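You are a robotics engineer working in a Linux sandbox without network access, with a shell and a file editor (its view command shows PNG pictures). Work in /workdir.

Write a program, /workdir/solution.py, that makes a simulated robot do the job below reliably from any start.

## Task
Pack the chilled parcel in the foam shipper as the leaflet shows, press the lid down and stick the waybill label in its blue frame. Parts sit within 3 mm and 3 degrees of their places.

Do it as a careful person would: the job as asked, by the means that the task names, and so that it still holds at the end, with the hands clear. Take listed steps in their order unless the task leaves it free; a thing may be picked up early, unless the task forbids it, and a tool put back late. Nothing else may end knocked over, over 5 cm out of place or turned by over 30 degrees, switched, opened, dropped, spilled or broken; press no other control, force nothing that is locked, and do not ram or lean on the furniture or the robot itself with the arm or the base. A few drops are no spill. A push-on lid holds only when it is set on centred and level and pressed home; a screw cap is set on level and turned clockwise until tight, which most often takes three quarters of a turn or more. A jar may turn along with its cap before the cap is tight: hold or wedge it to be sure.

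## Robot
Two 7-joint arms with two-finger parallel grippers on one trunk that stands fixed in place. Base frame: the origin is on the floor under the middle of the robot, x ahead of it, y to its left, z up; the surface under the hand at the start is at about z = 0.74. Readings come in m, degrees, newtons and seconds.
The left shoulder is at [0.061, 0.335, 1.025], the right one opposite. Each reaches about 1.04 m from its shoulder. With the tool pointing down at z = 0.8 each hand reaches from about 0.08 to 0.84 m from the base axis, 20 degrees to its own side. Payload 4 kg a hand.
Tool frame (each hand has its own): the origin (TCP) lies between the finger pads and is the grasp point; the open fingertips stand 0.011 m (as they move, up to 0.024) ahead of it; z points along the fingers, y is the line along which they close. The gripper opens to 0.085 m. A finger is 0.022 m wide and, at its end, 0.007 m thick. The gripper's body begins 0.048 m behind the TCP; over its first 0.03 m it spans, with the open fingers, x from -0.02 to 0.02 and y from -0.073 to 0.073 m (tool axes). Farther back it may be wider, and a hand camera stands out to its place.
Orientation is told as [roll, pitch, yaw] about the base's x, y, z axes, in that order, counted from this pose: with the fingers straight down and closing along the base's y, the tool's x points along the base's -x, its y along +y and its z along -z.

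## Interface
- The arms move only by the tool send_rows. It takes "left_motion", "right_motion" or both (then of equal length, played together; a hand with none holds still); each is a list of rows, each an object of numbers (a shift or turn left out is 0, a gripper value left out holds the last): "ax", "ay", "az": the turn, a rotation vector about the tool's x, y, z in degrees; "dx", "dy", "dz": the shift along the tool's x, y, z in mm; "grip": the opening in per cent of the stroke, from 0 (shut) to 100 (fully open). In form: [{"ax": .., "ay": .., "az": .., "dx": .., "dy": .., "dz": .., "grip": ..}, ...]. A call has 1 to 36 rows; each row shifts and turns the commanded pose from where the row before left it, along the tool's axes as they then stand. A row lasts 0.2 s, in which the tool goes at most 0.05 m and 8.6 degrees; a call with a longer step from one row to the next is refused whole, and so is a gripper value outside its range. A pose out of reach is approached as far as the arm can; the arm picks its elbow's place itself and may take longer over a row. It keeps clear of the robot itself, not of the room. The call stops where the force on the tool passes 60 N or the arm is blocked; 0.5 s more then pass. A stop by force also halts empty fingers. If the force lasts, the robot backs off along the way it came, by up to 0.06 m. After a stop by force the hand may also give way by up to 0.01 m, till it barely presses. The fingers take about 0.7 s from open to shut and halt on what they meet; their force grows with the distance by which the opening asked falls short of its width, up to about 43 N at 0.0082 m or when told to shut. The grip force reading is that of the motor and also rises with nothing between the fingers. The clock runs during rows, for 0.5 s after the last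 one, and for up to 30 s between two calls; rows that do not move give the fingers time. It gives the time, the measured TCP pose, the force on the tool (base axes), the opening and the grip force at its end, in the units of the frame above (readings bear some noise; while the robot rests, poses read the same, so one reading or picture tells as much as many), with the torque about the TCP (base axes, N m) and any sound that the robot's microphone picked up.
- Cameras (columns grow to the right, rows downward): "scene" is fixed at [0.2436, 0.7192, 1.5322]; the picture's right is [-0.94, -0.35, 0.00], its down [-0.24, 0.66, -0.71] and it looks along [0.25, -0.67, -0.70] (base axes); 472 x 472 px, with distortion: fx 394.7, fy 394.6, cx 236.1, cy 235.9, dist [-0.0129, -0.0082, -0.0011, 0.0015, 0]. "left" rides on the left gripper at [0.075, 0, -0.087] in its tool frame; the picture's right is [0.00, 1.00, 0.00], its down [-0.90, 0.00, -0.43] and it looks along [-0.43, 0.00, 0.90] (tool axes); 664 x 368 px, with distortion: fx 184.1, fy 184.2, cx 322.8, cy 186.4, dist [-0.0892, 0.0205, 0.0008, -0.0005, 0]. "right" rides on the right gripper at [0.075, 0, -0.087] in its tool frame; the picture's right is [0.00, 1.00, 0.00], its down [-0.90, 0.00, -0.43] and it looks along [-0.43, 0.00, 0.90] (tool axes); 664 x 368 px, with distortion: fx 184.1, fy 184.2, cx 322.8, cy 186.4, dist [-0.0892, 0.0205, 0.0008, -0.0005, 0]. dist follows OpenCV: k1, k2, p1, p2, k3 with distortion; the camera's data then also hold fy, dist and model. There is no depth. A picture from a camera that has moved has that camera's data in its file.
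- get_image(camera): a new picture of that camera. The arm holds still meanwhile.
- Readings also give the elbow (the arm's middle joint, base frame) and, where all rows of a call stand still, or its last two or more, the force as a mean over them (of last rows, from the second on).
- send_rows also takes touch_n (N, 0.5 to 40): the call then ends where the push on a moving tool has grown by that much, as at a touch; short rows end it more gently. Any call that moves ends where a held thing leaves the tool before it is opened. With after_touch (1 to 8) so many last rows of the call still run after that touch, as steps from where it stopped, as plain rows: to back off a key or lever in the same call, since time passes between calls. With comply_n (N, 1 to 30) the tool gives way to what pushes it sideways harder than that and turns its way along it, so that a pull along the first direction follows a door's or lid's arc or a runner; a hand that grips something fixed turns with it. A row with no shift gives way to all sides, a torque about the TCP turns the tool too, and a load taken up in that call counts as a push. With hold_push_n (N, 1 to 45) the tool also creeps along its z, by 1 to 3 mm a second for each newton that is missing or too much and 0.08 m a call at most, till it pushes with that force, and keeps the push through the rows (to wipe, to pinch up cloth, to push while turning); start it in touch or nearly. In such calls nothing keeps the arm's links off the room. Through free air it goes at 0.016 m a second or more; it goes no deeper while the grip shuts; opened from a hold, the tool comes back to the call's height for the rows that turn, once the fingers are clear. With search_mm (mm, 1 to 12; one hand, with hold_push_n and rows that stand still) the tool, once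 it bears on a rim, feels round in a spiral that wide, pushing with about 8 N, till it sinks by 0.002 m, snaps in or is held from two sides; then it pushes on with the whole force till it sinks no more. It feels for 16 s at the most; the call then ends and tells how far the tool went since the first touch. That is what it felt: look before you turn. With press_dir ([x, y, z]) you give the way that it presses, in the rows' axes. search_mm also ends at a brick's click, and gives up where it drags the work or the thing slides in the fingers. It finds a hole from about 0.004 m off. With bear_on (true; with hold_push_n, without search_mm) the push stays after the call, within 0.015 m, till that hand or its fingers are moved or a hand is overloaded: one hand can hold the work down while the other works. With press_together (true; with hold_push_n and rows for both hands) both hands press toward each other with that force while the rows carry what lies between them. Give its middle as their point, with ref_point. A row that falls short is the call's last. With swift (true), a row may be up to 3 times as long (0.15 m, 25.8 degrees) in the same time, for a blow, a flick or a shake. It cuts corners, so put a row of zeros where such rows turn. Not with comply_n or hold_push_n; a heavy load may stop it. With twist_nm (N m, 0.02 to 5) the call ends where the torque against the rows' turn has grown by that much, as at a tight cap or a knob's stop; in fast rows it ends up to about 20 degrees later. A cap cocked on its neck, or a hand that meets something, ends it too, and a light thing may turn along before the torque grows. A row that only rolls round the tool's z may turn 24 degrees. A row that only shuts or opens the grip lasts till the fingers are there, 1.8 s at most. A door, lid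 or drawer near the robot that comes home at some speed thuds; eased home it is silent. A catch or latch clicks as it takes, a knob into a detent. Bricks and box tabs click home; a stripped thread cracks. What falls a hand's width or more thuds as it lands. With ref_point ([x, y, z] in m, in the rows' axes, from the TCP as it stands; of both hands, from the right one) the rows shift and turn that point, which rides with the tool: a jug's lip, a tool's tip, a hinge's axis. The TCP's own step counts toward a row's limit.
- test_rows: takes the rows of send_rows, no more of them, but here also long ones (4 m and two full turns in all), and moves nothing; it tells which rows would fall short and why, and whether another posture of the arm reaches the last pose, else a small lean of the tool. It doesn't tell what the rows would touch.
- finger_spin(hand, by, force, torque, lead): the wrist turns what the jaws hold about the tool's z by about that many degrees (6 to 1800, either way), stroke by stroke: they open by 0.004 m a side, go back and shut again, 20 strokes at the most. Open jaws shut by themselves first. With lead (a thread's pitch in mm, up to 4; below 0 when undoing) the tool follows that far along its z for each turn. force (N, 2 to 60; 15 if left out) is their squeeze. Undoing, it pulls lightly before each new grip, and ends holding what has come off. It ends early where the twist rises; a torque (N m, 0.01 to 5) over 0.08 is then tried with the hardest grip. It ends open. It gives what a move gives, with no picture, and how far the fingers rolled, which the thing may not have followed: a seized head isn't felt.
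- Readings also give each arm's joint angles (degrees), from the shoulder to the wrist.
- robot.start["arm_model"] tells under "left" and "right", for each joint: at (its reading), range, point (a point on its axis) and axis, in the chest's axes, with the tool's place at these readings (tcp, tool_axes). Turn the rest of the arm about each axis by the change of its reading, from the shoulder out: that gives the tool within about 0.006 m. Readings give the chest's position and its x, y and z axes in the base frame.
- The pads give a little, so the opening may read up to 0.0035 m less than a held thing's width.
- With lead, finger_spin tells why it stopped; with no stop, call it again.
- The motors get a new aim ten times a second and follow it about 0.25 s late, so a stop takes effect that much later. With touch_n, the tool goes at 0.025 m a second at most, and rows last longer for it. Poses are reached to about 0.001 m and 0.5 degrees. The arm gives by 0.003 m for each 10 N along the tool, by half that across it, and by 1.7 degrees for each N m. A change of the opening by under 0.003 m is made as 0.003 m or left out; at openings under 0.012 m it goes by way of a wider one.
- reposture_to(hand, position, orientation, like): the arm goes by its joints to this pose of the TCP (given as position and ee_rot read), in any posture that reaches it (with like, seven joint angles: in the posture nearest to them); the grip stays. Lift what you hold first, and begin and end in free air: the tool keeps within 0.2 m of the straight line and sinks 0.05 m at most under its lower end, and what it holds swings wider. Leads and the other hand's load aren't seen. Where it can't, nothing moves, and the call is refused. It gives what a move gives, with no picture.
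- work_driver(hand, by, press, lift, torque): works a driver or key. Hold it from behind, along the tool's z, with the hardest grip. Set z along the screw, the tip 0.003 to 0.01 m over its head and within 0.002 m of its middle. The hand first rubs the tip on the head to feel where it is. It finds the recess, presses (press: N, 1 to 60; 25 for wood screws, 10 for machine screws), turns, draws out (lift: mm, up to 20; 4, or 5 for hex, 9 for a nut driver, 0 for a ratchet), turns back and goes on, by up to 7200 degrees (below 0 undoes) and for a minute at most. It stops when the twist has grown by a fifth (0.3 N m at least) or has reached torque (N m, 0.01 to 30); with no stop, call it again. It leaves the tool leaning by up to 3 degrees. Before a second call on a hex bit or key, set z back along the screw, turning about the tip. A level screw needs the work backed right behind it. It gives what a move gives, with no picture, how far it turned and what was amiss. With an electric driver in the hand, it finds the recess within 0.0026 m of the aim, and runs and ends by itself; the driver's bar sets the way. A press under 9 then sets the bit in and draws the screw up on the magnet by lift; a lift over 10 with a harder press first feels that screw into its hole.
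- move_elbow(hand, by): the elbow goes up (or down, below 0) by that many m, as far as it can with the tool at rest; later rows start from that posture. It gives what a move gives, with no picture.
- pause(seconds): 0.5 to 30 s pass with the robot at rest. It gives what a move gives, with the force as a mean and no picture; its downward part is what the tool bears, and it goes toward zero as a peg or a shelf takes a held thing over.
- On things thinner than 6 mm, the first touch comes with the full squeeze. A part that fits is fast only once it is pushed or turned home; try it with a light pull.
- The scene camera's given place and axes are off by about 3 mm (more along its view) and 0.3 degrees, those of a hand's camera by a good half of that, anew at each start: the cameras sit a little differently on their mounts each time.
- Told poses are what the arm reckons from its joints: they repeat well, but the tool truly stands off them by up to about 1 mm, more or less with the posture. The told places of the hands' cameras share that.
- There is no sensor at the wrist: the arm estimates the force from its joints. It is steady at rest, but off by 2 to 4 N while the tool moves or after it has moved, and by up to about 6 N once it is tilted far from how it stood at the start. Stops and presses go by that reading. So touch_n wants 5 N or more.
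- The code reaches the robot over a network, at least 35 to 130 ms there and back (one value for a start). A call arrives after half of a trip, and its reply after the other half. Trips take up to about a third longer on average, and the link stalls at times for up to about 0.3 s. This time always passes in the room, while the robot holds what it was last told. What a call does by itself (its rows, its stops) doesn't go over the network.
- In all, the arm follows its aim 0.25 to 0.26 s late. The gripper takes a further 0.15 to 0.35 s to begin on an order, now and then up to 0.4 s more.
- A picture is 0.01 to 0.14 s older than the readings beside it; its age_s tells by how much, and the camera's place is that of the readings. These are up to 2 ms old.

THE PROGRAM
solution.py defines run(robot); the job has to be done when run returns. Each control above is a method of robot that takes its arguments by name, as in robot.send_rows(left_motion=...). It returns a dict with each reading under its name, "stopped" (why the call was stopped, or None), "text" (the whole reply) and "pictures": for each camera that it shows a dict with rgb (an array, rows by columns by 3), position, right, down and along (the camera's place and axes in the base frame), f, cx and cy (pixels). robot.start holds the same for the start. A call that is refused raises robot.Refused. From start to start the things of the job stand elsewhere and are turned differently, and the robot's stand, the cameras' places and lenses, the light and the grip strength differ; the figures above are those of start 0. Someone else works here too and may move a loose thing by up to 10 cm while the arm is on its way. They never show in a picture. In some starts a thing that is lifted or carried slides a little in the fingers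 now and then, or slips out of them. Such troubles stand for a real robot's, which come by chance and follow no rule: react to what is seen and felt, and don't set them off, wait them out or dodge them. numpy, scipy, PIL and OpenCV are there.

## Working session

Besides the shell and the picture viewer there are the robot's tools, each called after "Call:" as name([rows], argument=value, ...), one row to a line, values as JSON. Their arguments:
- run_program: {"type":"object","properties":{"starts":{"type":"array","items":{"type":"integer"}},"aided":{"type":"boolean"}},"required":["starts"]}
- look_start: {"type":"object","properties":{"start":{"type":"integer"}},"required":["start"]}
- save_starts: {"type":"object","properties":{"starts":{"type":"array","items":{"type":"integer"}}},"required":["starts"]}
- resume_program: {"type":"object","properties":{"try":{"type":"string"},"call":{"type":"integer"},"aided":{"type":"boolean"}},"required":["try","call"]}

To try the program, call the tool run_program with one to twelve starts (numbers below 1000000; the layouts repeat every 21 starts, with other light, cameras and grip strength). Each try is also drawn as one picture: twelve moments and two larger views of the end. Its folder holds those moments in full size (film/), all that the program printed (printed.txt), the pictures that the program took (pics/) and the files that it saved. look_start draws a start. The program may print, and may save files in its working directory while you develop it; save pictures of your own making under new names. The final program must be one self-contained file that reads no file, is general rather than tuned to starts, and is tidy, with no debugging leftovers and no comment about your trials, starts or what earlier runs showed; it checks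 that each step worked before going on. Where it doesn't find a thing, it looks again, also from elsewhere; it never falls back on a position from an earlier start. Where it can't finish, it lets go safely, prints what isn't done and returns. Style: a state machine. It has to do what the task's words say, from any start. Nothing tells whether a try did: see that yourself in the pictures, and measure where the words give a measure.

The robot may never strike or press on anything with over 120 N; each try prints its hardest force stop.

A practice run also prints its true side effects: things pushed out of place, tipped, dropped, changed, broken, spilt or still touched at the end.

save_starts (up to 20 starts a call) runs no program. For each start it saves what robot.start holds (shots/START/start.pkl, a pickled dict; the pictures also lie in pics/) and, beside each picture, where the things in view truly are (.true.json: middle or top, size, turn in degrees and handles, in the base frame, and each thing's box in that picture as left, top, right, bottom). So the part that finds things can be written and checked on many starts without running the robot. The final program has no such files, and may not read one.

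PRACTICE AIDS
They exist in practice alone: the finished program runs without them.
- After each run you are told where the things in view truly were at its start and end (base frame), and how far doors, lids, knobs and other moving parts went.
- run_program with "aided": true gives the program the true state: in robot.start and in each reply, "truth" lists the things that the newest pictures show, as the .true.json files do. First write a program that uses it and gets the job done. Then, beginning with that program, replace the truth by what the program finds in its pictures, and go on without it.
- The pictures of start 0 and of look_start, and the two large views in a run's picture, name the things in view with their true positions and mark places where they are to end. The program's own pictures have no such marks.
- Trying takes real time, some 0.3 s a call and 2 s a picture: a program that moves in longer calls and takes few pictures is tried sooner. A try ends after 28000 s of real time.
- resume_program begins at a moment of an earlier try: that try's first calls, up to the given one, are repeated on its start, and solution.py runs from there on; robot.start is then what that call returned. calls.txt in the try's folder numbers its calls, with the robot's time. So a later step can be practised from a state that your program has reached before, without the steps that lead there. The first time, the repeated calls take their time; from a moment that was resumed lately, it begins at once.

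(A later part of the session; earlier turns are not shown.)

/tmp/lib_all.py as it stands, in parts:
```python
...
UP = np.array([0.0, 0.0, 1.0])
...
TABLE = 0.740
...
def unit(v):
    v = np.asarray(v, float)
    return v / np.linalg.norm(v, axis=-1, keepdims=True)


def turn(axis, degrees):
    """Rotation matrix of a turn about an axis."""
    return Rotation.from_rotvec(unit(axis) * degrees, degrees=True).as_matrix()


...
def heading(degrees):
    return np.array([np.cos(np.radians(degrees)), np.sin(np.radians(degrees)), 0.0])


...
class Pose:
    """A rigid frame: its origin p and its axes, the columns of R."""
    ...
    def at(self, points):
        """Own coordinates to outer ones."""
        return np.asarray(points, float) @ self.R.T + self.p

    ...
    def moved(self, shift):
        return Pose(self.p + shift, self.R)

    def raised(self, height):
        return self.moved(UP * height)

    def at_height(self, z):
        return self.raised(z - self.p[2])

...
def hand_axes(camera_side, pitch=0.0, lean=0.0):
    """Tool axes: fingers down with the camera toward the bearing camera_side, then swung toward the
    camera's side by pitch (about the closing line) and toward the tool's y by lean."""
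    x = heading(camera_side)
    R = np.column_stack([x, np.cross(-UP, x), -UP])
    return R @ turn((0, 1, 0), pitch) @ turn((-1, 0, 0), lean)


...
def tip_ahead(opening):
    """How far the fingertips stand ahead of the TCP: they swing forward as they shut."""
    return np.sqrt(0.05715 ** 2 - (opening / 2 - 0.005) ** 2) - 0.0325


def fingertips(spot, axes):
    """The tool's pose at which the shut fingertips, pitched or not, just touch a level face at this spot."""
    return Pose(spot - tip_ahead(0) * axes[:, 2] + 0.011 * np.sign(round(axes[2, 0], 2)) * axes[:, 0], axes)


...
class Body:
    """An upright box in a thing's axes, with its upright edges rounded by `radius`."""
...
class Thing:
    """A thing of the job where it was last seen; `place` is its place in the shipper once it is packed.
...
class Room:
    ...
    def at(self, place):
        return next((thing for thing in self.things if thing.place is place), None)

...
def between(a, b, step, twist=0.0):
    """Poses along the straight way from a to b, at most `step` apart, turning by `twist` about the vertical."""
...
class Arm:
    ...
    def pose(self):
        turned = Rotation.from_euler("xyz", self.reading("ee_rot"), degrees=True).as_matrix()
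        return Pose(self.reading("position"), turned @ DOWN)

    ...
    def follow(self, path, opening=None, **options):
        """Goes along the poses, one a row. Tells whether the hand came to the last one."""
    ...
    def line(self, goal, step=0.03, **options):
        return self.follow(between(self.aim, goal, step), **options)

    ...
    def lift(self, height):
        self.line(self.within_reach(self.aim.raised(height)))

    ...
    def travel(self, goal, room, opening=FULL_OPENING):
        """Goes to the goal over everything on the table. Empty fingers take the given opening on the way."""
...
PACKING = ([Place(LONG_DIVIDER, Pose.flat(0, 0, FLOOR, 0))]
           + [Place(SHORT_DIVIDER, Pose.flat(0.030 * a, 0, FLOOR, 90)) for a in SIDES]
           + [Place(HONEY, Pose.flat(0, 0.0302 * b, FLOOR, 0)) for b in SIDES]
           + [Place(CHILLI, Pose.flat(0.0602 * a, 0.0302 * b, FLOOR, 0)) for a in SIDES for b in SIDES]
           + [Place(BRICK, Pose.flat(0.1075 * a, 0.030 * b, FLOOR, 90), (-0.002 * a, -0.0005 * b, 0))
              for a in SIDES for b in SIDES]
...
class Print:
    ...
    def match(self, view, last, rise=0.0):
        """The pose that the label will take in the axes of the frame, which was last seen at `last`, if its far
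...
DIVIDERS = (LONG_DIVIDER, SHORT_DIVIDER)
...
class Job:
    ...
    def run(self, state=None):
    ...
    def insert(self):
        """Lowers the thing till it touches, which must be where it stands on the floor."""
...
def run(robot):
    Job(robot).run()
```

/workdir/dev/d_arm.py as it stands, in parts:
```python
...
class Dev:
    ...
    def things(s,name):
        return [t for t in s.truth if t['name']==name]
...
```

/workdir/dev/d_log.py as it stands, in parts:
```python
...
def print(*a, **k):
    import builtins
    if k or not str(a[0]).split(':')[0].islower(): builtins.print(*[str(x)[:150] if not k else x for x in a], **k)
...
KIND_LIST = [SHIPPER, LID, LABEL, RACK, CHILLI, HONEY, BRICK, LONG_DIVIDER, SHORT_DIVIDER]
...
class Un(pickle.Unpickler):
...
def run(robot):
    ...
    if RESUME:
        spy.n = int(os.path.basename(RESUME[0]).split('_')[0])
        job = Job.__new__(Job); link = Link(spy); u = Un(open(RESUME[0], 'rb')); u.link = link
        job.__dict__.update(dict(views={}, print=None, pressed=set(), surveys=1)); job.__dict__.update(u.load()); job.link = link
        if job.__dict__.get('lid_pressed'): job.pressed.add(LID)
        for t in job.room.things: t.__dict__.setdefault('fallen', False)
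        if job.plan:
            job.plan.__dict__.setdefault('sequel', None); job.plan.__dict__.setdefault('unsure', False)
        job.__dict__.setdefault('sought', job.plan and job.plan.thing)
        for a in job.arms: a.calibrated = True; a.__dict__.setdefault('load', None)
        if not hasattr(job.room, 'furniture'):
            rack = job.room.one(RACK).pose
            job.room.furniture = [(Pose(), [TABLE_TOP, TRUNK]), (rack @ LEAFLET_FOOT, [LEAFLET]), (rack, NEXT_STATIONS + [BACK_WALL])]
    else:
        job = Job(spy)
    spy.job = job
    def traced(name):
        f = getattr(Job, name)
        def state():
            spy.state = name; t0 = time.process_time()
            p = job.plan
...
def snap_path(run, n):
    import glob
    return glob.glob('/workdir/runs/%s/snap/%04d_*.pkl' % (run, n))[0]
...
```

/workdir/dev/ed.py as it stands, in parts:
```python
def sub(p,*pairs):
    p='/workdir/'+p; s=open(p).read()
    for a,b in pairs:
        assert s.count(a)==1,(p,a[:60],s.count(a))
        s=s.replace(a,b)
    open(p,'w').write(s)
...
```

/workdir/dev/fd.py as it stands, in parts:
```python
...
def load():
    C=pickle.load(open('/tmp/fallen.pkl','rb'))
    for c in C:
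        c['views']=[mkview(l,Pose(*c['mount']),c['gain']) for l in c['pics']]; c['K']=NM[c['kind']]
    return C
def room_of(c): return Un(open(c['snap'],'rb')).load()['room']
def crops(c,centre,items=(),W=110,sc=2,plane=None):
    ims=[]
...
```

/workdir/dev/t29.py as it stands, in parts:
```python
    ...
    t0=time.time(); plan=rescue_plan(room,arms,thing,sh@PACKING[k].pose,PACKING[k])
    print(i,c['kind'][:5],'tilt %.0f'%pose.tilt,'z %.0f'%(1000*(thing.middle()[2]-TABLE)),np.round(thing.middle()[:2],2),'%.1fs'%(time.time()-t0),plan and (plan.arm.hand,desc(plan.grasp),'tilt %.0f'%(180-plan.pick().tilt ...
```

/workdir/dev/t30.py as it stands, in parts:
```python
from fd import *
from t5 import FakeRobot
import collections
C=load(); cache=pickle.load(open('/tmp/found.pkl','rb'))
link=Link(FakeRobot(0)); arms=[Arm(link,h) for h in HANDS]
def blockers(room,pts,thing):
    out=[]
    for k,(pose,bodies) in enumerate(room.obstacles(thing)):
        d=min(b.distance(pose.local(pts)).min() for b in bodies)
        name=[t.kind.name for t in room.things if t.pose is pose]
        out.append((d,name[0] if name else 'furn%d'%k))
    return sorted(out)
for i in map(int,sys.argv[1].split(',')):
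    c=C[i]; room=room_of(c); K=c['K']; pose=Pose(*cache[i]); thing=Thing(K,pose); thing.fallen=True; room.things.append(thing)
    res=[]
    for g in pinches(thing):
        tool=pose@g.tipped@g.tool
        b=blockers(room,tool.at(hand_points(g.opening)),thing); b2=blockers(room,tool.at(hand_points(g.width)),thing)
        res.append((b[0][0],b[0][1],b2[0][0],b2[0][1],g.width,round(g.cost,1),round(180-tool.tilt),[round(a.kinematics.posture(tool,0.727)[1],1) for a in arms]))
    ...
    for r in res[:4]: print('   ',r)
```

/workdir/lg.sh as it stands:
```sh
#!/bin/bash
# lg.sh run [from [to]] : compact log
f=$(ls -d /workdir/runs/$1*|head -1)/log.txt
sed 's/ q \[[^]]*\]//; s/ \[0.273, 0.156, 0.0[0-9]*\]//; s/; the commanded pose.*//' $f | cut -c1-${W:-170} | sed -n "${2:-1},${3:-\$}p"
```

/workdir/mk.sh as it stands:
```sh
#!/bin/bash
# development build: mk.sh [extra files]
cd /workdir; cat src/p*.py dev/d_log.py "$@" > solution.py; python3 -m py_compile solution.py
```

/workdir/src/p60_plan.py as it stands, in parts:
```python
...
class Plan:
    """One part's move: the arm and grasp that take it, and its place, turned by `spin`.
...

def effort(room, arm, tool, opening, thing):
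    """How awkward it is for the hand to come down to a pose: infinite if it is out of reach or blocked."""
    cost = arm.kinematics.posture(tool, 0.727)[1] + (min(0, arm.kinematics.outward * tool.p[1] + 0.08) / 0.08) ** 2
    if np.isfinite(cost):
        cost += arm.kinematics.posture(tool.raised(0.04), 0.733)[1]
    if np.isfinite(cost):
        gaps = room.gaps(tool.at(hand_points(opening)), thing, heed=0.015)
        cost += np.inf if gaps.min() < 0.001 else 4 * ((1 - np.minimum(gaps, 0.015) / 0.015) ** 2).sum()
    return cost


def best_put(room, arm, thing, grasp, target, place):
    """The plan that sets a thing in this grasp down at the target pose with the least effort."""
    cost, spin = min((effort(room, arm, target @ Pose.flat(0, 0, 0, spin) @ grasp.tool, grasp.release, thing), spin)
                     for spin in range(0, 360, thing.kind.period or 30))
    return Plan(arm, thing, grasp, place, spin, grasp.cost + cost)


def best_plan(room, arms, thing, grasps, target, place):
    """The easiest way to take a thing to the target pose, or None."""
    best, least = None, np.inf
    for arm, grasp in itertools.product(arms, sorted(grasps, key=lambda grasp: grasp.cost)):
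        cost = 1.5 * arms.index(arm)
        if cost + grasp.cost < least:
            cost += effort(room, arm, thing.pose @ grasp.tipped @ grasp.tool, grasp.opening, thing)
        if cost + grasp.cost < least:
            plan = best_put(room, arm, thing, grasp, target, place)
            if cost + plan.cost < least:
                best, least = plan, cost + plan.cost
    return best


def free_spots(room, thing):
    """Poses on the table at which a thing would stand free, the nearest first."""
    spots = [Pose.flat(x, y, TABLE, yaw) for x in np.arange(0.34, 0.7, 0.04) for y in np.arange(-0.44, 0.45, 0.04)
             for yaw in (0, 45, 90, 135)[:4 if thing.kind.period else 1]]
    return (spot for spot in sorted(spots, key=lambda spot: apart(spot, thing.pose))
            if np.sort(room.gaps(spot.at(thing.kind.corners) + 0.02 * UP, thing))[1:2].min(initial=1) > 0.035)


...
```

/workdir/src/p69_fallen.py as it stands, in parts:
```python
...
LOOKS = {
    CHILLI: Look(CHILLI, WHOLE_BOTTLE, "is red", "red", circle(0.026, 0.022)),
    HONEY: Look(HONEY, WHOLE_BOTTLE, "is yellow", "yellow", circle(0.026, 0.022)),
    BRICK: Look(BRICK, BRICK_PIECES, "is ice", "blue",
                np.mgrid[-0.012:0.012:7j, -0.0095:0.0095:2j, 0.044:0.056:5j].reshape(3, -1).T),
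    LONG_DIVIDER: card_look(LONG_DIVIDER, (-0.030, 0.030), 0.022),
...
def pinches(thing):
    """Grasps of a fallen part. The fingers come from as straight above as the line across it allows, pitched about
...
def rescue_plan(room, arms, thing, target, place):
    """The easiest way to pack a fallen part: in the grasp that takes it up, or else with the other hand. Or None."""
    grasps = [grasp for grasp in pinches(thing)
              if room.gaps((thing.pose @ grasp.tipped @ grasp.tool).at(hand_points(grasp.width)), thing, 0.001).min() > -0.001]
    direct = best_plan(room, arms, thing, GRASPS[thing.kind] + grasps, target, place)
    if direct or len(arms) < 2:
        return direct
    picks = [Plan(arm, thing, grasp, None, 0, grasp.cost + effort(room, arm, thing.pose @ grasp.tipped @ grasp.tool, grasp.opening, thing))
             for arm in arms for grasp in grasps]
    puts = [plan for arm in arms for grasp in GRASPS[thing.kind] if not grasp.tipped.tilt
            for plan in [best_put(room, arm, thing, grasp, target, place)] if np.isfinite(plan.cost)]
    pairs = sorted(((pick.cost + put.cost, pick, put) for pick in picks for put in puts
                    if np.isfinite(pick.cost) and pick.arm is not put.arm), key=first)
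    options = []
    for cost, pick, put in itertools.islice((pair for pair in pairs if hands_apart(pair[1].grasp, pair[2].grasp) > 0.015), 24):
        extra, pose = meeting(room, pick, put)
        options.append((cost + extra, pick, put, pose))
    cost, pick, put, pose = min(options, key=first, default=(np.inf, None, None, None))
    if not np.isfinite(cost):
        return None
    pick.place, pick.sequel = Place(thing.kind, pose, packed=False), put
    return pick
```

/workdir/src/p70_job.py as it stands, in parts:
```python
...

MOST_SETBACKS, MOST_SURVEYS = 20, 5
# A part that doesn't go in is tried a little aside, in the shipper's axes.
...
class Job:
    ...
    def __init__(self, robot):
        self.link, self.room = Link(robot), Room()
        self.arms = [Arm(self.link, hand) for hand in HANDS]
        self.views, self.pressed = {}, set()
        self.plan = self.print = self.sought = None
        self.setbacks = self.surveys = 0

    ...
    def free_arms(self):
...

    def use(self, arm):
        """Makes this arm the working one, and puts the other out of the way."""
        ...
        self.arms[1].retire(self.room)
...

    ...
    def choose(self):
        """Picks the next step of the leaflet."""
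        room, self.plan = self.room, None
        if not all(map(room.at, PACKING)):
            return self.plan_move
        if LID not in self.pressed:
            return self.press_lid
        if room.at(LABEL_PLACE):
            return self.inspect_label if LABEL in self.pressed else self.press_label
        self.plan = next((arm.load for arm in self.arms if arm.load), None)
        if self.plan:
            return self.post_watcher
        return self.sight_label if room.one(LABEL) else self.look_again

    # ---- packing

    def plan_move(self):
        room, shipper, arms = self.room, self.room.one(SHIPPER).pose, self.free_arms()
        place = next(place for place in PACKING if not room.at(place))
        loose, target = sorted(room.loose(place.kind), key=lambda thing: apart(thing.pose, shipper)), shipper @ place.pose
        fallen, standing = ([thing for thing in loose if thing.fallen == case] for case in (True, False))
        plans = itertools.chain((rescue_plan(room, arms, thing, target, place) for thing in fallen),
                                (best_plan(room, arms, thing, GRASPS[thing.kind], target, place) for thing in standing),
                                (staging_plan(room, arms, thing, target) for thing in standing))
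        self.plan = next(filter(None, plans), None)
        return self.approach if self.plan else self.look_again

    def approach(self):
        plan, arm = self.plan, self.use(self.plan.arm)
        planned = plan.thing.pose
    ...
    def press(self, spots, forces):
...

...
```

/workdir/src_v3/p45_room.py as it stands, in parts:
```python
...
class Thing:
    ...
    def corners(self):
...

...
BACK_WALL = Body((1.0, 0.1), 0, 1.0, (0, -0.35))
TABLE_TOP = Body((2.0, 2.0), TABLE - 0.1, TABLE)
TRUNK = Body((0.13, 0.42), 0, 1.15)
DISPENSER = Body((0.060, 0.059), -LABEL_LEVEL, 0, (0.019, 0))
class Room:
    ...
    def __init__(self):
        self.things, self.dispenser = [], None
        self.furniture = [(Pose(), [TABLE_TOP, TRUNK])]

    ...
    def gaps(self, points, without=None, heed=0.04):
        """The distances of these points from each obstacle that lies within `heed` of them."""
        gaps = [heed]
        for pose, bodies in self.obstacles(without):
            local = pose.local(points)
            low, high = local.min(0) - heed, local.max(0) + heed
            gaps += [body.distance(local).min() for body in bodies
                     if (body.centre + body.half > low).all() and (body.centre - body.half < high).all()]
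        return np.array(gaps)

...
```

Call:
resume_program(try="045_start42", call=69, aided=true)

```text
start 42: the program ran to its end; ended at 173 s after 46 calls; force stops 0; side effects: none; picture: runs/063_start42/film.png
truly, at the start (base frame, m): foam shipper middle [0.571, -0.093, 0.771], turned -91.0 degrees; long divider middle [0.763, -0.07, 0.767], turned -90.0 degrees; short divider middle [0.725, -0.07, 0.767], turned -90.0 degrees; short divider middle [0.687, -0.07, 0.767], turned -90.0 degrees; chilli sauce bottle middle [0.387, -0.196, 0.779], turned 24.0 degrees; honey bottle middle [0.439, -0.113, 0.779], turned 86.0 degrees; chilli sauce bottle middle [0.592, -0.333, 0.779], turned -156.0 degrees; chilli sauce bottle middle [0.525, -0.458, 0.779], turned -10.0 degrees; honey bottle middle [0.638, -0.455, 0.779], turned 58.0 degrees; chilli sauce bottle middle [0.37, -0.36, 0.779], turned 145.0 degrees; ice brick middle [0.799, 0.25, 0.774], turned 16.0 degrees; ice brick middle [0.568, 0.326, 0.774], turned -56.0 degrees; ice brick middle [0.423, 0.388, 0.774], turned -174.0 degrees; ice brick middle [0.88, 0.264, 0.774], turned 146.0 degrees; foam lid middle [0.575, 0.169, 0.777], turned -1.0 degrees; waybill label middle [0.731, -0.323, 0.815], turned -104.0 degrees
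truly, at the end (base frame, m): foam shipper middle [0.571, -0.094, 0.771], turned -90.0 degrees; long divider middle [0.571, -0.093, 0.777], turned 89.0 degrees; short divider middle [0.725, -0.07, 0.767], turned -90.0 degrees; short divider middle [0.687, -0.07, 0.767], turned -90.0 degrees; chilli sauce bottle middle [0.387, -0.196, 0.779], turned 24.0 degrees; honey bottle middle [0.439, -0.113, 0.779], turned 86.0 degrees; chilli sauce bottle middle [0.592, -0.333, 0.779], turned -156.0 degrees; chilli sauce bottle middle [0.525, -0.458, 0.779], turned -10.0 degrees; honey bottle middle [0.638, -0.455, 0.779], turned 58.0 degrees; chilli sauce bottle middle [0.37, -0.36, 0.779], turned 145.0 degrees; ice brick middle [0.799, 0.25, 0.774], turned 16.0 degrees; ice brick middle [0.568, 0.326, 0.774], turned -56.0 degrees; ice brick middle [0.423, 0.388, 0.774], turned -174.0 degrees; ice brick middle [0.88, 0.264, 0.774], turned 146.0 degrees; foam lid middle [0.575, 0.169, 0.777], turned -1.0 degrees; waybill label middle [0.731, -0.323, 0.815], turned -104.0 degrees
```

```bash
cd /workdir; ./lg.sh 063; cat > dev/x30.py <<'EOF'
RESUME = (snap_path('045_start46', 220), 'seek')
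N = []
def STOP_AT(job, name):
    if name == 'inspect': N.append(1)
    return name == 'choose' and N
EOF
./mk.sh dev/x30.py
```

```text
== seek #69 t97.0 
  #71 t100.8 send_ l n16 [0.4198, 0.4499, 1.0197] F [1.6, -0.7, 0.6] w 0.0852 0.1 
  #73 t102.5 send_ r n5 [0.4657, -0.0625, 0.8972] F [0.9, 1.1, 1.9] w 0.0852 0.1 
  #74 pic right | label-lid [168.1, -488.0, 38.0] yaw -13.0 tilt 0 z [0.815, 0.816] lid tilt 0 | lid true-believed [-0.1, 1.1, 0.0]
  #76 t104.9 send_ r n6 [0.6159, 0.0027, 0.9361] F [0.1, 0.0, -0.9] w 0.0852 0.1 
  #77 pic right | label-lid [168.1, -488.0, 38.0] yaw -13.0 tilt 0 z [0.815, 0.816] lid tilt 0 | lid true-believed [-0.1, 1.1, 0.0]
  #79 t107.0 send_ r n6 [0.5987, 0.1657, 0.8966] F [0.2, -0.6, -0.6] w 0.0852 0.1 
  #80 pic right | label-lid [168.1, -488.0, 38.0] yaw -13.0 tilt 0 z [0.815, 0.816] lid tilt 0 | lid true-believed [-0.1, 1.1, 0.0]
     fit[sight_shipper] share 0.82 n604 shift [-0.2, -0.5, 0.0] turn 0.3
== choose #80 t107.0 
== approach #80 t107.0 long divider right pitch 0 lean 0 depth 40 cost 4
  #82 t117.9 send_ r n5 [0.5559, 0.0471, 0.8694] F [1.0, 1.0, 0.3] w 0.0612 0.0 
== take #82 t117.9 
  #83 t118.8 send_ r n2 [0.5596, 0.0461, 0.8574] F [0.5, 0.6, 0.4] w 0.0612 0.0 
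  #84 t121.4 send_ r n10 [0.5747, 0.0424, 0.8149] F [0.9, -0.2, 0.7] w 0.0612 0.2 
  #85 t122.3 send_ r n2 [0.5738, 0.0419, 0.815] F [0.7, -0.2, 1.0] w 0.0612 0.0 
  #86 t124.0 send_ r n1 [0.5741, 0.0412, 0.8149] F [0.6, 0.2, 0.2] w 0.0439 30.6 
  #87 t125.3 send_ r n4 [0.5743, 0.0417, 0.8351] F [0.7, 0.7, -1.4] w 0.0439 30.6 
== carry #87 t125.3 
== hand_over #87 t125.3 
  #89 t128.6 send_ r n13 [0.5157, -0.022, 0.9899] F [1.2, 1.2, 0.1] w 0.0439 30.8 
  #91 t131.5 send_ l n10 [0.5724, 0.0754, 1.0342] F [0.1, 1.0, 0.6] w 0.0199 0.0 
  #92 t132.9 send_ l n4 [0.568, 0.0467, 1.0064] F [0.5, 2.6, 0.3] w 0.0199 0.1 
  #93 t135.6 send_ l n11 [0.5624, 0.0116, 0.9715] F [0.9, 2.3, 0.6] w 0.0199 0.1 
  #94 t136.8 send_ l n1 [0.5627, 0.0111, 0.9724] F [2.1, 0.1, 1.4] w 0.0031 26.4 
  #95 t137.9 send_ r n1 [0.5163, -0.0227, 0.9901] F [1.7, 0.8, 1.4] w 0.0557 0.0 
  #96 t140.3 send_ r n9 [0.5247, -0.0792, 1.0458] F [0.9, 1.1, 1.1] w 0.0557 0.2 
== carry #96 t140.3 
  #98 t142.9 send_ r n10 [0.4187, -0.4501, 1.0207] F [1.4, 1.2, -1.2] w 0.0852 0.1 
== show_divider #98 t142.9 
  #100 t145.2 send_ l n8 [0.5493, -0.0002, 0.929] F [1.1, 1.3, 0.5] w 0.0029 26.2 
  #102 t150.3 send_ r n22 [0.5947, -0.1643, 0.9295] F [2.8, 0.8, 2.1] w 0.0852 0.0 
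  #103 pic right | true-believed tool [0.3, -0.0, -0.7] yaw 0.0 tilt 1 | shipper [0.7, 1.2] 0.5
     fit[note_slide] share 0.76 n134 shift [1.0, -1.7, 0.8] turn 0.5
     fit[note_slide] share 0.78 n134 shift [1.1, -1.7, 0.9] turn 0.6
     fit[note_slide] share 0.72 n134 shift [1.0, -1.6, 0.7] turn 0.5
== carry #103 t150.3 
  #105 t155.5 send_ r n22 [0.4189, -0.4494, 1.0204] F [1.4, 1.4, -0.4] w 0.0852 0.1 
  #107 t159.1 send_ l n15 [0.5696, -0.0938, 0.8943] F [1.6, -0.7, 0.0] w 0.0029 26.2 
  #108 pic left | true-believed tool [-0.5, -0.4, -1.1] yaw -0.4 tilt 0 | shipper [0.7, 1.2] 0.5
     fit[sight_shipper] share 1.00 n181 shift [0.5, 0.6, 0.0] turn 0.0
== insert #108 t159.1 
  #109 t161.9 send_ l n11 [0.5698, -0.0933, 0.8481] F [0.9, 0.5, -0.1] w 0.0029 26.3 
  #110 t162.9 send_ l n2 [0.5708, -0.0928, 0.8467] F [0.3, 0.6, 0.7] w 0.0029 26.1 
  #111 t167.9 send_ l n23 [0.5707, -0.093, 0.792] F [0.4, -0.4, 1.2] w 0.0029 26.8 stopped in row 22 (left hand): the force on the tool changed by as much as was asked
== let_go #111 t167.9 
     LETGO [-0.1, 0.1, -2.4]
  #112 t169.5 send_ l n1 [0.5707, -0.093, 0.7921] F [0.4, -0.3, 0.6] w 0.0139 0.1 
  #113 t171.7 send_ l n8 [0.5703, -0.0925, 0.8952] F [1.5, -0.4, 0.8] w 0.0139 0.0 
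  #114 t173.2 send_ l n1 [0.5704, -0.0926, 0.8948] F [1.4, -0.5, 0.2] w 0.0847 0.0 
== inspect #114 t173.2 
  #115 pic left | true-believed box [0.6, -0.2, 0.0] yaw -0.5 tilt 0 | shipper [0.2, -0.4] 0.5
     fit[sight_shipper] share 1.00 n225 shift [-0.4, 0.1, 0.0] turn 0.1
     fit[stands_packed] share 1.00 n94 shift [0.1, -0.0, 0.0] turn 0.0
== choose #115 t173.2 
== end t173.2
```

Call:
resume_program(try="045_start46", call=220, aided=true)

```text
start 46: the program ran to its end; ended at 402 s after 63 calls; force stops 0; side effects: none; picture: runs/064_start46/film.png
truly, at the start (base frame, m): foam shipper middle [0.556, 0.034, 0.771], turned -90.0 degrees; long divider middle [0.763, 0.03, 0.767], turned -90.0 degrees; short divider middle [0.725, 0.03, 0.767], turned -90.0 degrees; short divider middle [0.687, 0.03, 0.767], turned -90.0 degrees; chilli sauce bottle middle [0.476, -0.171, 0.779], turned 139.0 degrees; honey bottle middle [0.595, -0.167, 0.779], turned -62.0 degrees; chilli sauce bottle middle [0.764, -0.368, 0.779], turned 108.0 degrees; chilli sauce bottle middle [0.347, -0.011, 0.779], turned 45.0 degrees; honey bottle middle [0.388, -0.228, 0.779], turned 58.0 degrees; chilli sauce bottle middle [0.668, -0.373, 0.779], turned 86.0 degrees; ice brick middle [0.417, 0.197, 0.774], turned 110.0 degrees; ice brick middle [0.564, 0.443, 0.774], turned -126.0 degrees; ice brick middle [0.451, 0.461, 0.774], turned 117.0 degrees; ice brick middle [0.699, 0.431, 0.774], turned 29.0 degrees; foam lid middle [0.633, 0.271, 0.777], turned -1.0 degrees; waybill label middle [0.737, -0.217, 0.815], turned -88.0 degrees
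truly, at the end (base frame, m): foam shipper middle [0.557, 0.034, 0.771], turned -90.0 degrees; long divider middle [0.557, 0.034, 0.777], turned -90.0 degrees; short divider middle [0.557, 0.064, 0.777], turned 0.0 degrees; short divider middle [0.558, 0.004, 0.777], turned 0.0 degrees; chilli sauce bottle middle [0.527, -0.026, 0.794], turned 114.0 degrees; honey bottle middle [0.589, 0.033, 0.794], turned -94.0 degrees; chilli sauce bottle middle [0.528, 0.094, 0.794], turned 168.0 degrees; chilli sauce bottle middle [0.588, -0.026, 0.794], turned 46.0 degrees; honey bottle middle [0.527, 0.034, 0.794], turned 29.0 degrees; chilli sauce bottle middle [0.588, 0.094, 0.794], turned 87.0 degrees; ice brick middle [0.588, -0.075, 0.789], turned -90.0 degrees; ice brick middle [0.564, 0.443, 0.774], turned -126.0 degrees; ice brick middle [0.451, 0.461, 0.774], turned 117.0 degrees; ice brick middle [0.699, 0.431, 0.774], turned 29.0 degrees; foam lid middle [0.647, 0.273, 0.777], turned 1.0 degrees; waybill label middle [0.737, -0.217, 0.815], turned -88.0 degrees
```

```bash
cd /workdir; ./lg.sh 064
```

```text
== seek #220 t308.8 
  #222 t311.6 send_ l n10 [0.2595, 0.1623, 0.9034] F [-0.7, 1.6, 0.5] w 0.0853 0.1 
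  #223 pic left | label-lid [100.3, -488.0, 38.0] yaw 1.0 tilt 0 z [0.815, 0.816] lid tilt 0 | lid true-believed [14.1, 1.4, 0.0]
  #225 t313.7 send_ l n6 [0.4231, 0.181, 0.9436] F [-1.8, -1.0, 0.7] w 0.0853 0.0 
  #226 pic left | label-lid [100.3, -488.0, 38.0] yaw 1.0 tilt 0 z [0.815, 0.816] lid tilt 0 | lid true-believed [14.1, 1.4, 0.0]
  #228 t315.6 send_ l n6 [0.4878, 0.0307, 0.9036] F [-1.3, 0.2, 0.5] w 0.0853 0.1 
  #229 pic left | label-lid [100.3, -488.0, 38.0] yaw 1.0 tilt 0 z [0.815, 0.816] lid tilt 0 | lid true-believed [14.1, 1.4, 0.0]
     fit[sight_shipper] share 0.92 n331 shift [0.3, 0.2, 0.0] turn 0.0
  #231 t319.9 send_ l n5 [0.5573, 0.1636, 0.8787] F [-1.3, 0.1, 0.6] w 0.0853 0.0 
  #232 pic left | label-lid [82.9, -491.2, 38.0] yaw 1.0 tilt 0 z [0.815, 0.816] lid tilt 0 | lid true-believed [10.7, 0.4, 0.0]
  #234 t321.8 send_ l n6 [0.4248, 0.2601, 0.9191] F [0.3, -0.4, 0.3] w 0.0853 0.0 
  #235 pic left | label-lid [82.9, -491.2, 38.0] yaw 1.0 tilt 0 z [0.815, 0.816] lid tilt 0 | lid true-believed [10.7, 0.4, 0.0]
  #237 t323.9 send_ l n6 [0.2931, 0.1636, 0.879] F [-0.8, -0.7, 1.3] w 0.0853 0.0 
  #238 pic left | label-lid [82.9, -491.2, 38.0] yaw 1.0 tilt 0 z [0.815, 0.816] lid tilt 0 | lid true-believed [10.7, 0.4, 0.0]
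     fit[sight_shipper] share 0.92 n143 shift [-1.0, 0.0, 0.0] turn 0.3
== choose #238 t323.9 
== approach #238 t323.9 ice brick left pitch 90 lean 0 depth 40 cost 3
  #240 t333.1 send_ l n14 [0.4139, 0.2611, 0.8213] F [-0.2, 0.4, 1.2] w 0.0721 0.0 
== take #240 t333.1 
  #241 t334.1 send_ l n2 [0.414, 0.261, 0.8086] F [-0.3, 0.0, 1.1] w 0.0721 0.0 
  #242 t336.7 send_ l n10 [0.4141, 0.2607, 0.7634] F [-1.8, -0.4, 1.7] w 0.0721 0.1 
  #243 t338.5 send_ l n1 [0.4142, 0.2606, 0.7636] F [-1.9, -0.4, 1.8] w 0.0551 21.1 
  #244 t339.9 send_ l n4 [0.4139, 0.2607, 0.7836] F [-0.5, -0.5, -1.4] w 0.0551 21.6 
== carry #244 t339.9 
== hand_over #244 t339.9 
  #246 t342.2 send_ l n21 [0.4473, 0.2026, 0.9] F [-1.2, -0.2, -0.8] w 0.0132 1.9 heard: thud stopped in row 8 (left hand): the held thing left the tool
!! setback the left arm was stopped on its way
== recover #246 t342.2 
  #247 t343.2 send_ l n2 [0.4474, 0.2026, 0.9001] F [-0.8, -0.2, -0.9] w 0.0 17.4 
  #248 t344.1 send_ r n2 [0.42, -0.4495, 1.0196] F [2.3, 0.0, 0.4] w 0.0848 0.0 
== retry #248 t344.1 
== seek #248 t344.1 
  #250 t346.8 send_ l n10 [0.49, 0.0432, 0.9037] F [-2.5, 0.1, 0.3] w 0.0853 0.2 
  #251 pic left | label-lid [83.0, -491.2, 38.0] yaw 1.0 tilt 0 z [0.815, 0.816] lid tilt 0 | lid true-believed [-0.8, 0.1, 0.0]
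  #253 t348.7 send_ l n6 [0.4245, 0.1931, 0.9434] F [-0.1, 0.0, -0.1] w 0.0853 0.0 
  #254 pic left | label-lid [83.0, -491.2, 38.0] yaw 1.0 tilt 0 z [0.815, 0.816] lid tilt 0 | lid true-believed [-0.8, 0.1, 0.0]
  #256 t350.9 send_ l n6 [0.2618, 0.175, 0.9035] F [-0.1, -1.2, 0.9] w 0.0853 0.1 
  #257 pic left | label-lid [83.0, -491.2, 38.0] yaw 1.0 tilt 0 z [0.815, 0.816] lid tilt 0 | lid true-believed [-0.8, 0.1, 0.0]
     fit[sight_shipper] share 0.93 n317 shift [0.6, 0.1, 0.0] turn 0.3
== choose #257 t350.9 
== approach #257 t350.9 ice brick left pitch 90 lean 0 depth 40 cost 3
  #259 t359.4 send_ l n10 [0.4416, 0.2383, 0.8215] F [-0.7, 0.4, -0.4] w 0.0724 0.0 
== take #259 t359.4 
  #260 t360.3 send_ l n2 [0.4419, 0.2383, 0.8084] F [-0.4, 1.3, 0.6] w 0.0724 0.1 
  #261 t363.1 send_ l n11 [0.4424, 0.2386, 0.7633] F [-1.0, 0.4, 0.5] w 0.0724 0.1 
  #262 t364.9 send_ l n1 [0.4424, 0.2386, 0.7635] F [-1.0, 0.5, 0.6] w 0.0551 22.0 
  #263 t366.3 send_ l n4 [0.4429, 0.2385, 0.784] F [-1.1, -0.4, -1.1] w 0.0551 21.5 
== carry #263 t366.3 
== hand_over #263 t366.3 
  #265 t371.1 send_ l n21 [0.5553, 0.0155, 0.9681] F [-1.2, 0.2, -0.7] w 0.0551 21.7 
  #267 t374.3 send_ r n12 [0.6174, -0.1065, 1.006] F [1.2, 0.0, -2.4] w 0.0356 0.0 
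  #268 t375.5 send_ r n3 [0.6004, -0.0744, 0.9919] F [1.4, -0.5, -1.4] w 0.0356 0.1 
  #269 t378.2 send_ r n11 [0.5793, -0.0326, 0.9724] F [1.6, 0.5, -2.2] w 0.0356 0.1 
  #270 t379.6 send_ r n1 [0.5792, -0.0325, 0.9735] F [1.0, 0.7, -0.5] w 0.0192 21.9 
  #271 t380.8 send_ l n1 [0.555, 0.0159, 0.9689] F [-0.6, 1.0, 0.6] w 0.0664 0.1 
  #272 t383.3 send_ l n10 [0.5559, 0.0482, 1.042] F [-0.2, -0.7, 0.0] w 0.0664 0.0 
== carry #272 t383.3 
  #274 t386.5 send_ l n13 [0.42, 0.4506, 1.0199] F [-0.3, 0.1, 0.1] w 0.0853 0.0 
  #276 t389.6 send_ r n12 [0.5876, -0.0733, 0.9296] F [0.7, 0.3, 0.3] w 0.0189 21.4 
  #277 pic right | true-believed tool [-1.7, 0.4, 1.6] yaw -0.2 tilt 1 | shipper [-0.7, -0.1] -0.3
     fit[note_slide] share 1.00 n82 shift [-0.5, -0.1, 0.0] turn 0.0
     fit[note_slide] share 0.93 n83 shift [-1.0, -0.1, 2.8] turn 0.0
     fit[note_slide] share 0.93 n83 shift [-1.2, -0.1, 3.9] turn 0.0
     fit[note_slide] share 0.93 n83 shift [-1.3, -0.1, 4.4] turn 0.0
     fit[note_slide] share 1.00 n82 shift [-0.5, -0.1, -0.0] turn 0.0
     fit[sight_shipper] share 1.00 n100 shift [0.4, -0.6, 0.0] turn 0.0
== insert #277 t389.6 
  #278 t392.5 send_ r n11 [0.5881, -0.0727, 0.882] F [1.9, -0.9, 0.2] w 0.0189 22.3 
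  #279 t397.1 send_ r n23 [0.5895, -0.0744, 0.8297] F [1.8, 0.5, 0.7] w 0.0189 21.3 stopped in row 20 (right hand): the force on the tool changed by as much as was asked
== let_go #279 t397.1 
     LETGO [-0.5, -0.8, 0.7]
  #280 t398.3 send_ r n1 [0.5886, -0.0741, 0.8296] F [0.5, 0.4, 0.4] w 0.0259 0.1 
  #281 t400.0 send_ r n6 [0.5878, -0.0743, 0.895] F [0.7, 0.2, -0.6] w 0.0265 0.0 
  #282 t401.6 send_ r n1 [0.5878, -0.0743, 0.8948] F [0.7, 0.3, -0.6] w 0.0853 0.1 
== inspect #282 t401.6 
  #283 pic right | true-believed box [-1.1, 0.7, 0.0] yaw -0.3 tilt 0 | shipper [-1.2, 0.6] -0.3
     fit[sight_shipper] share 1.00 n112 shift [-0.3, 0.3, 0.0] turn 0.1
     fit[stands_packed] share 0.91 n97 shift [-0.8, -1.0, 0.0] turn 0.3
== choose #283 t401.6 
== end t401.6
```

```bash
cd /workdir/dev && python3 - <<'EOF'
from ed import *
sub('src/p60_plan.py',
("""def effort(room, arm, tool, opening, thing):
    \"\"\"How awkward it is for the hand to come down to a pose: infinite if it is out of reach or blocked.\"\"\"
""","""def effort(room, arm, tool, opening, thing, least_gap=0.001):
    \"\"\"How awkward it is for the hand to come down to a pose: infinite if it is out of reach or blocked.\"\"\"
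"""),
("gaps.min() < 0.001 else","gaps.min() < least_gap else"),
("""def best_put(""","""def pick_effort(room, arm, thing, grasp):
    \"\"\"The effort of taking a thing in a grasp. To take a fallen one, the fingers may brush its surroundings.\"\"\"
    return effort(room, arm, thing.pose @ grasp.tipped @ grasp.tool, grasp.opening, thing, -0.001 if thing.fallen else 0.001)


def best_put("""),
("cost += effort(room, arm, thing.pose @ grasp.tipped @ grasp.tool, grasp.opening, thing)","cost += pick_effort(room, arm, thing, grasp)"))
sub('src/p69_fallen.py',
("thing, 0.001).min() > -0.001]","thing, 0.001).min() > -0.0025]"),
("""    picks = [Plan(arm, thing, grasp, None, 0, grasp.cost + effort(room, arm, thing.pose @ grasp.tipped @ grasp.tool, grasp.opening, thing))
             for arm in arms for grasp in grasps]
""","""    picks = [Plan(arm, thing, grasp, None, 0, grasp.cost + pick_effort(room, arm, thing, grasp)) for arm in arms for grasp in grasps]
"""))
open('/workdir/src/p69_fallen.py','a').write('''

def drag_plan(room, arms, thing):
    """How to draw a fallen part that can't be taken up to where it can: the arm, its pose with the fingertips
    on the part, and the level shift. Or None."""
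    look, middle = LOOKS[thing.kind], thing.middle()
    points = thing.pose.at(look.points + look.middle)
    flat = thing.pose
    if thing.kind.period and points[:, 2].min() > TABLE + 0.002 or thing.kind in DIVIDERS:
        flat = Pose(R=turn(UP, flat.yaw) @ turn((1, 0, 0), 90))
    flat = look.laid(middle, flat.R)
    holds = [grasp for grasp in pinches(Thing(thing.kind, flat)) if abs(grasp.lean) + abs(grasp.pitch) < 25]
''') if False else None
EOF
grep -n "def pinches" -A22 ../src/p69_fallen.py; python3 t30.py 52; python3 t28.py 52,27,60
```

```text
135:def pinches(thing):
136-    """Grasps of a fallen part. The fingers come from as straight above as the line across it allows, pitched about
137-    that line and leaning from it, and reach past it by their bite."""
138-    down = -thing.pose.R[2]
139-    for across, width, spots in HOLDS[thing.kind]:
140-        leans = (0, 14, -14, 26, -26) if thing.kind in DIVIDERS else (0,)
141-        for y, spot, lean, pitch, bite in itertools.product(np.outer(SIDES, across), spots, leans, (0, 20, -20, 40, -40),
142-                                                            (0.012, 0.006, 0.002)):
143-            if abs(down @ y) > 0.92:
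144-                break
145-            z = unit(down - (down @ y) * y)
146-            axes = np.column_stack([np.cross(y, z), y, z])
147-            reach = bite + width / 2 * abs(np.sin(np.radians(lean))) - 0.011 * abs(np.sin(np.radians(pitch)))
148-            tool = Pose(spot, axes) @ Pose(reach * UP, turn((0, 1, 0), pitch)) @ Pose(-tip_ahead(width) * UP)
149-            askew = Pose(spot, turn(axes[:, 0], lean)) @ Pose(-np.array(spot))
150-            tool, tipped = (tool, askew) if width < 0.01 else (askew @ tool, Pose())
151-            cost = 300 * (0.012 - bite) + (pitch / 20) ** 2 + (lean / 10) ** 2 + 30 * np.linalg.norm(spot[0])
152-            yield Grasp(tool, width, width + 0.017, width + 0.011, 0.04, cost, tipped)
153-
154-
155-def hands_apart(held, taken):
156-    """The least gap between a hand that has a part in one grasp and a hand that comes to take it in another."""
157-    holder = held.tool.at(np.vstack([hand_points(held.release) - back * UP for back in (0, 0.01)]))
52 ice brick 90 self [(np.float64(5.551115123125783e-17), 'furn0'), (np.float64(0.0016650873439305047), 'lid'), (np.float64(0.015244120935761246), 'shipper')]
    (np.float64(-0.014034223928971482), 'lid', np.float64(-0.007164888336632758), 'lid', 0.019, np.float64(4.4), 20, [0.1, inf])
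    (np.float64(-0.014034223928971482), 'lid', np.float64(-0.007164888336632758), 'lid', 0.019, np.float64(4.4), 20, [0.1, inf])
    (np.float64(-0.01414924393488634), 'lid', np.float64(-0.006419114847555196), 'lid', 0.019, np.float64(7.4), 40, [0.6, inf])
    (np.float64(-0.01414924393488634), 'lid', np.float64(-0.006419114847555196), 'lid', 0.019, np.float64(7.4), 40, [0.1, inf])
27 ice b 0.79 [-0.2 -0.8  0.5] tilt 90/90 n 0 1.9s
52 ice b 0.82 [-0.5 -1.4  0.5] tilt 90/90 n 90 2.1s
60 ice b 0.84 [1.9 0.9 3.2] tilt 88/90 n 9 2.0s
```

View /workdir/v/a.png

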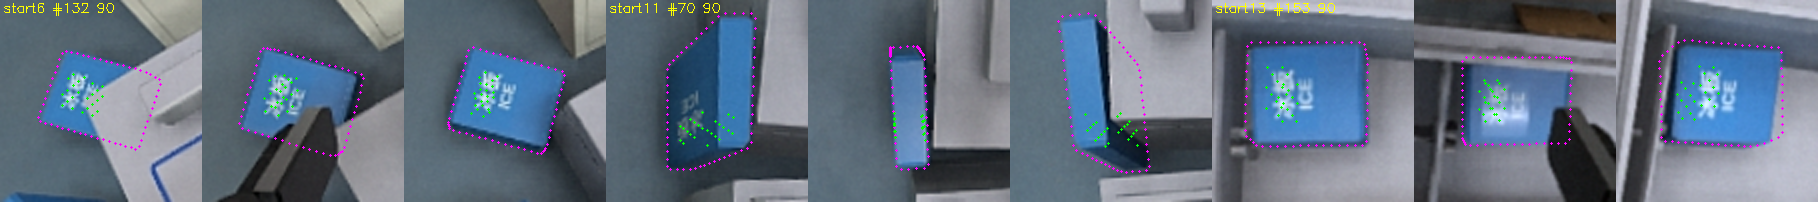

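```bash
cd /workdir/dev && python3 - <<'EOF'
from ed import *
sub('src/p45_room.py',
("""TABLE_TOP = Body((2.0, 2.0), TABLE - 0.1, TABLE)
""",""),
("[(Pose(), [TABLE_TOP, TRUNK])]","[(Pose(), [TRUNK])]"),
("""        \"\"\"The distances of these points from each obstacle that lies within `heed` of them.\"\"\"
        gaps = [heed]
""","""        \"\"\"The distances of these points from the table, and then from each obstacle that lies within `heed`.\"\"\"
        gaps = [points[:, 2].min() - TABLE, heed]
"""))
sub('src/p60_plan.py',
("if np.sort(room.gaps(spot.at(thing.kind.corners) + 0.02 * UP, thing))[1:2].min(initial=1) > 0.035)","if room.gaps(spot.at(thing.kind.corners), thing)[1:].min() > 0.035)"))
open('/workdir/src/p69_fallen.py','a').write('''

def drag_plan(room, arms, thing):
    """How to draw a fallen part to where it lies freer: the arm, its pose with the fingertips on the part,
    and the level shift. Or None."""
    look, middle = LOOKS[thing.kind], thing.middle()
    points, least = thing.pose.at(look.points + look.middle), min(room.gaps(thing.corners(), thing).min(), 0) - 0.002
    tops = sorted(points[unit(look.normals) @ thing.pose.R[2] > 0.7], key=lambda point: np.hypot(*(point - middle)[:2]))
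    presses = [(effort(room, arm, pad, 0.0, thing) + 150 * np.hypot(*(spot - middle)[:2]) + pitch / 10, arm, pad)
               for spot in tops[::len(tops) // 8 + 1] for arm in arms for side in range(0, 360, 30) for pitch in (0, 25, 45)
               for pad in [fingertips(spot, hand_axes(side, pitch))]]
    presses = sorted((press for press in presses if np.isfinite(press[0])), key=first)
    shifts = []
    for side in range(0, 360, 15):
        for shift in np.outer(np.arange(0.01, 0.17, 0.01), heading(side)):
            if room.gaps(points[::3] + shift, thing).min() < least:
                break
            free = room.gaps((points[::3] + shift) * [1, 1, 0] + (TABLE + 0.01) * UP, thing, 0.05)[1:].min()
            shifts.append((30 * np.linalg.norm(shift) - 400 * free + 200 * max(abs(middle[0] + shift[0] - 0.52) - 0.18, 0), shift))
    options = [(cost + more + max(effort(room, arm, pad.moved(share * shift), 0.0, thing, -0.001) for share in (0.5, 1)), arm, pad, shift)
               for cost, shift in sorted(shifts, key=first)[:20] for more, arm, pad in presses[:40]]
    best = min(options, key=first, default=(np.inf,))
    return best[1:] if np.isfinite(best[0]) else None
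''')
sub('src/p70_job.py',
("""        return self.approach if self.plan else self.look_again
""","""        if self.plan:
            return self.approach
        self.sought = next(iter(fallen), None)
        return self.drag if fallen and self.drags < MOST_DRAGS else self.look_again

    def drag(self):
        \"\"\"Draws a fallen part that can't be taken up out into the open, with the fingertips pressed on it.\"\"\"
        self.drags += 1
        plan = drag_plan(self.room, self.free_arms(), self.sought)
        if not plan:
            return self.look_again
        arm, pad, shift = plan
        self.use(arm).travel(pad.raised(0.03), self.room, opening=0)
        arm.line(pad.raised(-0.015), 0.003, touch_n=6)
        arm.follow(between(arm.aim, arm.aim.moved(shift), 0.005), hold_push_n=7, press_dir=(-pad.R[2]).tolist())
        arm.lift(0.05)
        self.sought.pose = self.sought.pose.moved(shift)
        return self.seek
"""),
("MOST_SETBACKS, MOST_SURVEYS = 20, 5","MOST_SETBACKS, MOST_SURVEYS, MOST_DRAGS = 20, 5, 8"),
("self.setbacks = self.surveys = 0","self.setbacks = self.surveys = self.drags = 0"))
sub('dev/d_log.py',
("        job.__dict__.setdefault('sought'","        job.__dict__.setdefault('drags', 0)\n        if hasattr(job.room, 'furniture'): job.room.furniture[0] = (Pose(), [TRUNK])\n        job.__dict__.setdefault('sought'"),
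("[(Pose(), [TABLE_TOP, TRUNK]), (rack","[(Pose(), [TRUNK]), (rack"))
sub('dev/fd.py',("def room_of(c): return Un(open(c['snap'],'rb')).load()['room']","""def room_of(c):
    room=Un(open(c['snap'],'rb')).load()['room']; room.furniture[0]=(Pose(),[TRUNK]); return room"""))
sub('dev/t29.py',("flush=True)","""flush=True)
    if not plan:
        t0=time.time(); d=drag_plan(room,arms,thing); print('    drag %.1fs'%(time.time()-t0),d and (d[0].hand,(d[1].at(tip_ahead(0)*UP)-thing.middle()).round(3),round(180-d[1].tilt),d[2].round(3)))"""))
EOF
rm /tmp/found.pkl; python3 t29.py 6,12,34,43,13,27,52,58,60
```

```text
6 long  tilt 118 z 14 [0.75 0.03] 6.8s ('right', 'w44 z[-0.4, -0.8, 0.4] c13', 'tilt 20', 23, ('w3 z[0.0, 0.0, -1.0] c0', 0))
12 long  tilt 24 z 35 [0.65 0.03] 3.7s None
    drag 1.0s ('right', array([ 0.002, -0.01 ,  0.026]), 25, array([0.007, 0.007, 0.   ]))
13 ice b tilt 90 z 9 [0.49 0.27] 0.2s None
    drag 1.6s ('left', array([-0.01 ,  0.031,  0.009]), 0, array([-0.068,  0.018,  0.   ]))
27 ice b tilt 90 z 9 [0.84 0.23] 0.1s None
    drag 1.5s ('left', array([0.003, 0.013, 0.014]), 25, array([-0.08 ,  0.139,  0.   ]))
34 short tilt 99 z 15 [ 0.7  -0.17] 9.1s ('left', 'w44 z[0.6, -0.8, 0.0] c8', 'tilt 41', 18, ('w3 z[0.0, 0.0, -1.0] c0', 0))
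43 short tilt 90 z 1 [ 0.57 -0.02] 3.6s None
    drag 2.8s ('right', array([-0.001, -0.001,  0.001]), 0, array([ 0.043, -0.025,  0.   ]))
52 ice b tilt 90 z 27 [0.49 0.13] 0.2s None
    drag 3.0s ('left', array([-0.006, -0.004,  0.027]), 0, array([-0.058, -0.016,  0.   ]))
58 chill tilt 90 z 25 [ 0.55 -0.25] 6.1s ('right', 'w52 z[-0.9, 0.0, 0.3] c1', 'tilt 20', 3, ('w35 z[0.2, 0.1, -1.0] c1', 2))
60 ice b tilt 88 z 27 [ 0.61 -0.02] 0.2s None
    drag 0.9s None
```

```bash
cd /workdir; python3 - <<'EOF'
import sys; sys.path.insert(0,'dev')
import os; os.chdir('dev')
from fd import *
C=load()
for i in (6,12,34,43,13,27,52,58,60,8,36): c=C[i]; print(i,c['run'],c['n'],c['kind'],c['spot'],[e['name'] for e in c['earlier']])
EOF
cat > dev/mkfd.sh <<'EOF'
#!/bin/bash
# mkfd.sh RUN N : resume a forced drop of run 061 at seek
cd /workdir
cat > dev/x31.py <<EOT
RESUME = (snap_path('$1', $2), 'seek')
def HOOK(job, spy):
    import re
    line = [l for l in open('/workdir/runs/$1/log.txt').read().split('#$2 ')[1].split('\n') if l.startswith('DATA')][0]
    name, spot = re.match(r'DATA (.*) (\[.*\])', line).groups()
    kind = [k for k in KIND_LIST if k.name == name][0]
    job.sought = Thing(kind, Pose(eval(spot)).at_height(TABLE)); job.room.things.append(job.sought)
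    PACKING[:] = [p for p in PACKING if p.kind is kind][:1]
    job.run(job.seek)
def STOP_AT(job, name): return name == 'choose' and job.room.at(PACKING[0]) or name == 'survey' or job.setbacks > 4 or job.drags > 3
EOT
./mk.sh dev/x31.py
EOF
chmod +x dev/mkfd.sh; grep -n "DATA" -B1 runs/061_start9/log.txt | cut -c1-120; dev/mkfd.sh 061_start9 130
```

```text
6 061_start1 49 long divider [0.678 0.02  0.76 ] []
12 061_start2 50 long divider [0.599 0.029 0.76 ] []
34 061_start8 51 short divider [ 0.605 -0.146  0.76 ] []
43 061_start9 130 short divider [ 0.505 -0.041  0.76 ] ['long divider', 'ice brick', 'honey bottle', 'chilli sauce bottle']
13 061_start2 69 ice brick [0.423 0.18  0.76 ] ['long divider']
27 061_start6 132 ice brick [0.776 0.136 0.76 ] ['short divider', 'ice brick', 'honey bottle', 'short divider']
52 061_start11 70 ice brick [0.478 0.114 0.76 ] ['long divider']
58 061_start13 112 chilli sauce bottle [ 0.612 -0.203  0.76 ] ['long divider', 'ice brick', 'honey bottle']
60 061_start13 153 ice brick [0.619 0.036 0.76 ] ['long divider', 'ice brick', 'honey bottle', 'chilli sauce bottle', 'short divider']
8 061_start1 90 honey bottle [ 0.576 -0.092  0.76 ] ['long divider', 'ice brick']
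36 061_start8 91 honey bottle [ 0.46  -0.322  0.76 ] ['short divider', 'ice brick']
55-!! setback the right arm was stopped on its way
56:DATA long divider [0.727, -0.021, 0.76]
--
76-!! setback the left arm was stopped on its way
77:DATA ice brick [0.617, 0.33, 0.76]
--
101-!! setback the right arm was stopped on its way
102:DATA honey bottle [0.561, -0.123, 0.76]
--
123-!! setback the right arm was stopped on its way
124:DATA chilli sauce bottle [0.34, -0.142, 0.76]
--
147-!! setback the right arm was stopped on its way
148:DATA short divider [0.505, -0.041, 0.76]
--
169-!! setback the left arm was stopped on its way
170:DATA ice brick [0.559, 0.041, 0.76]
```

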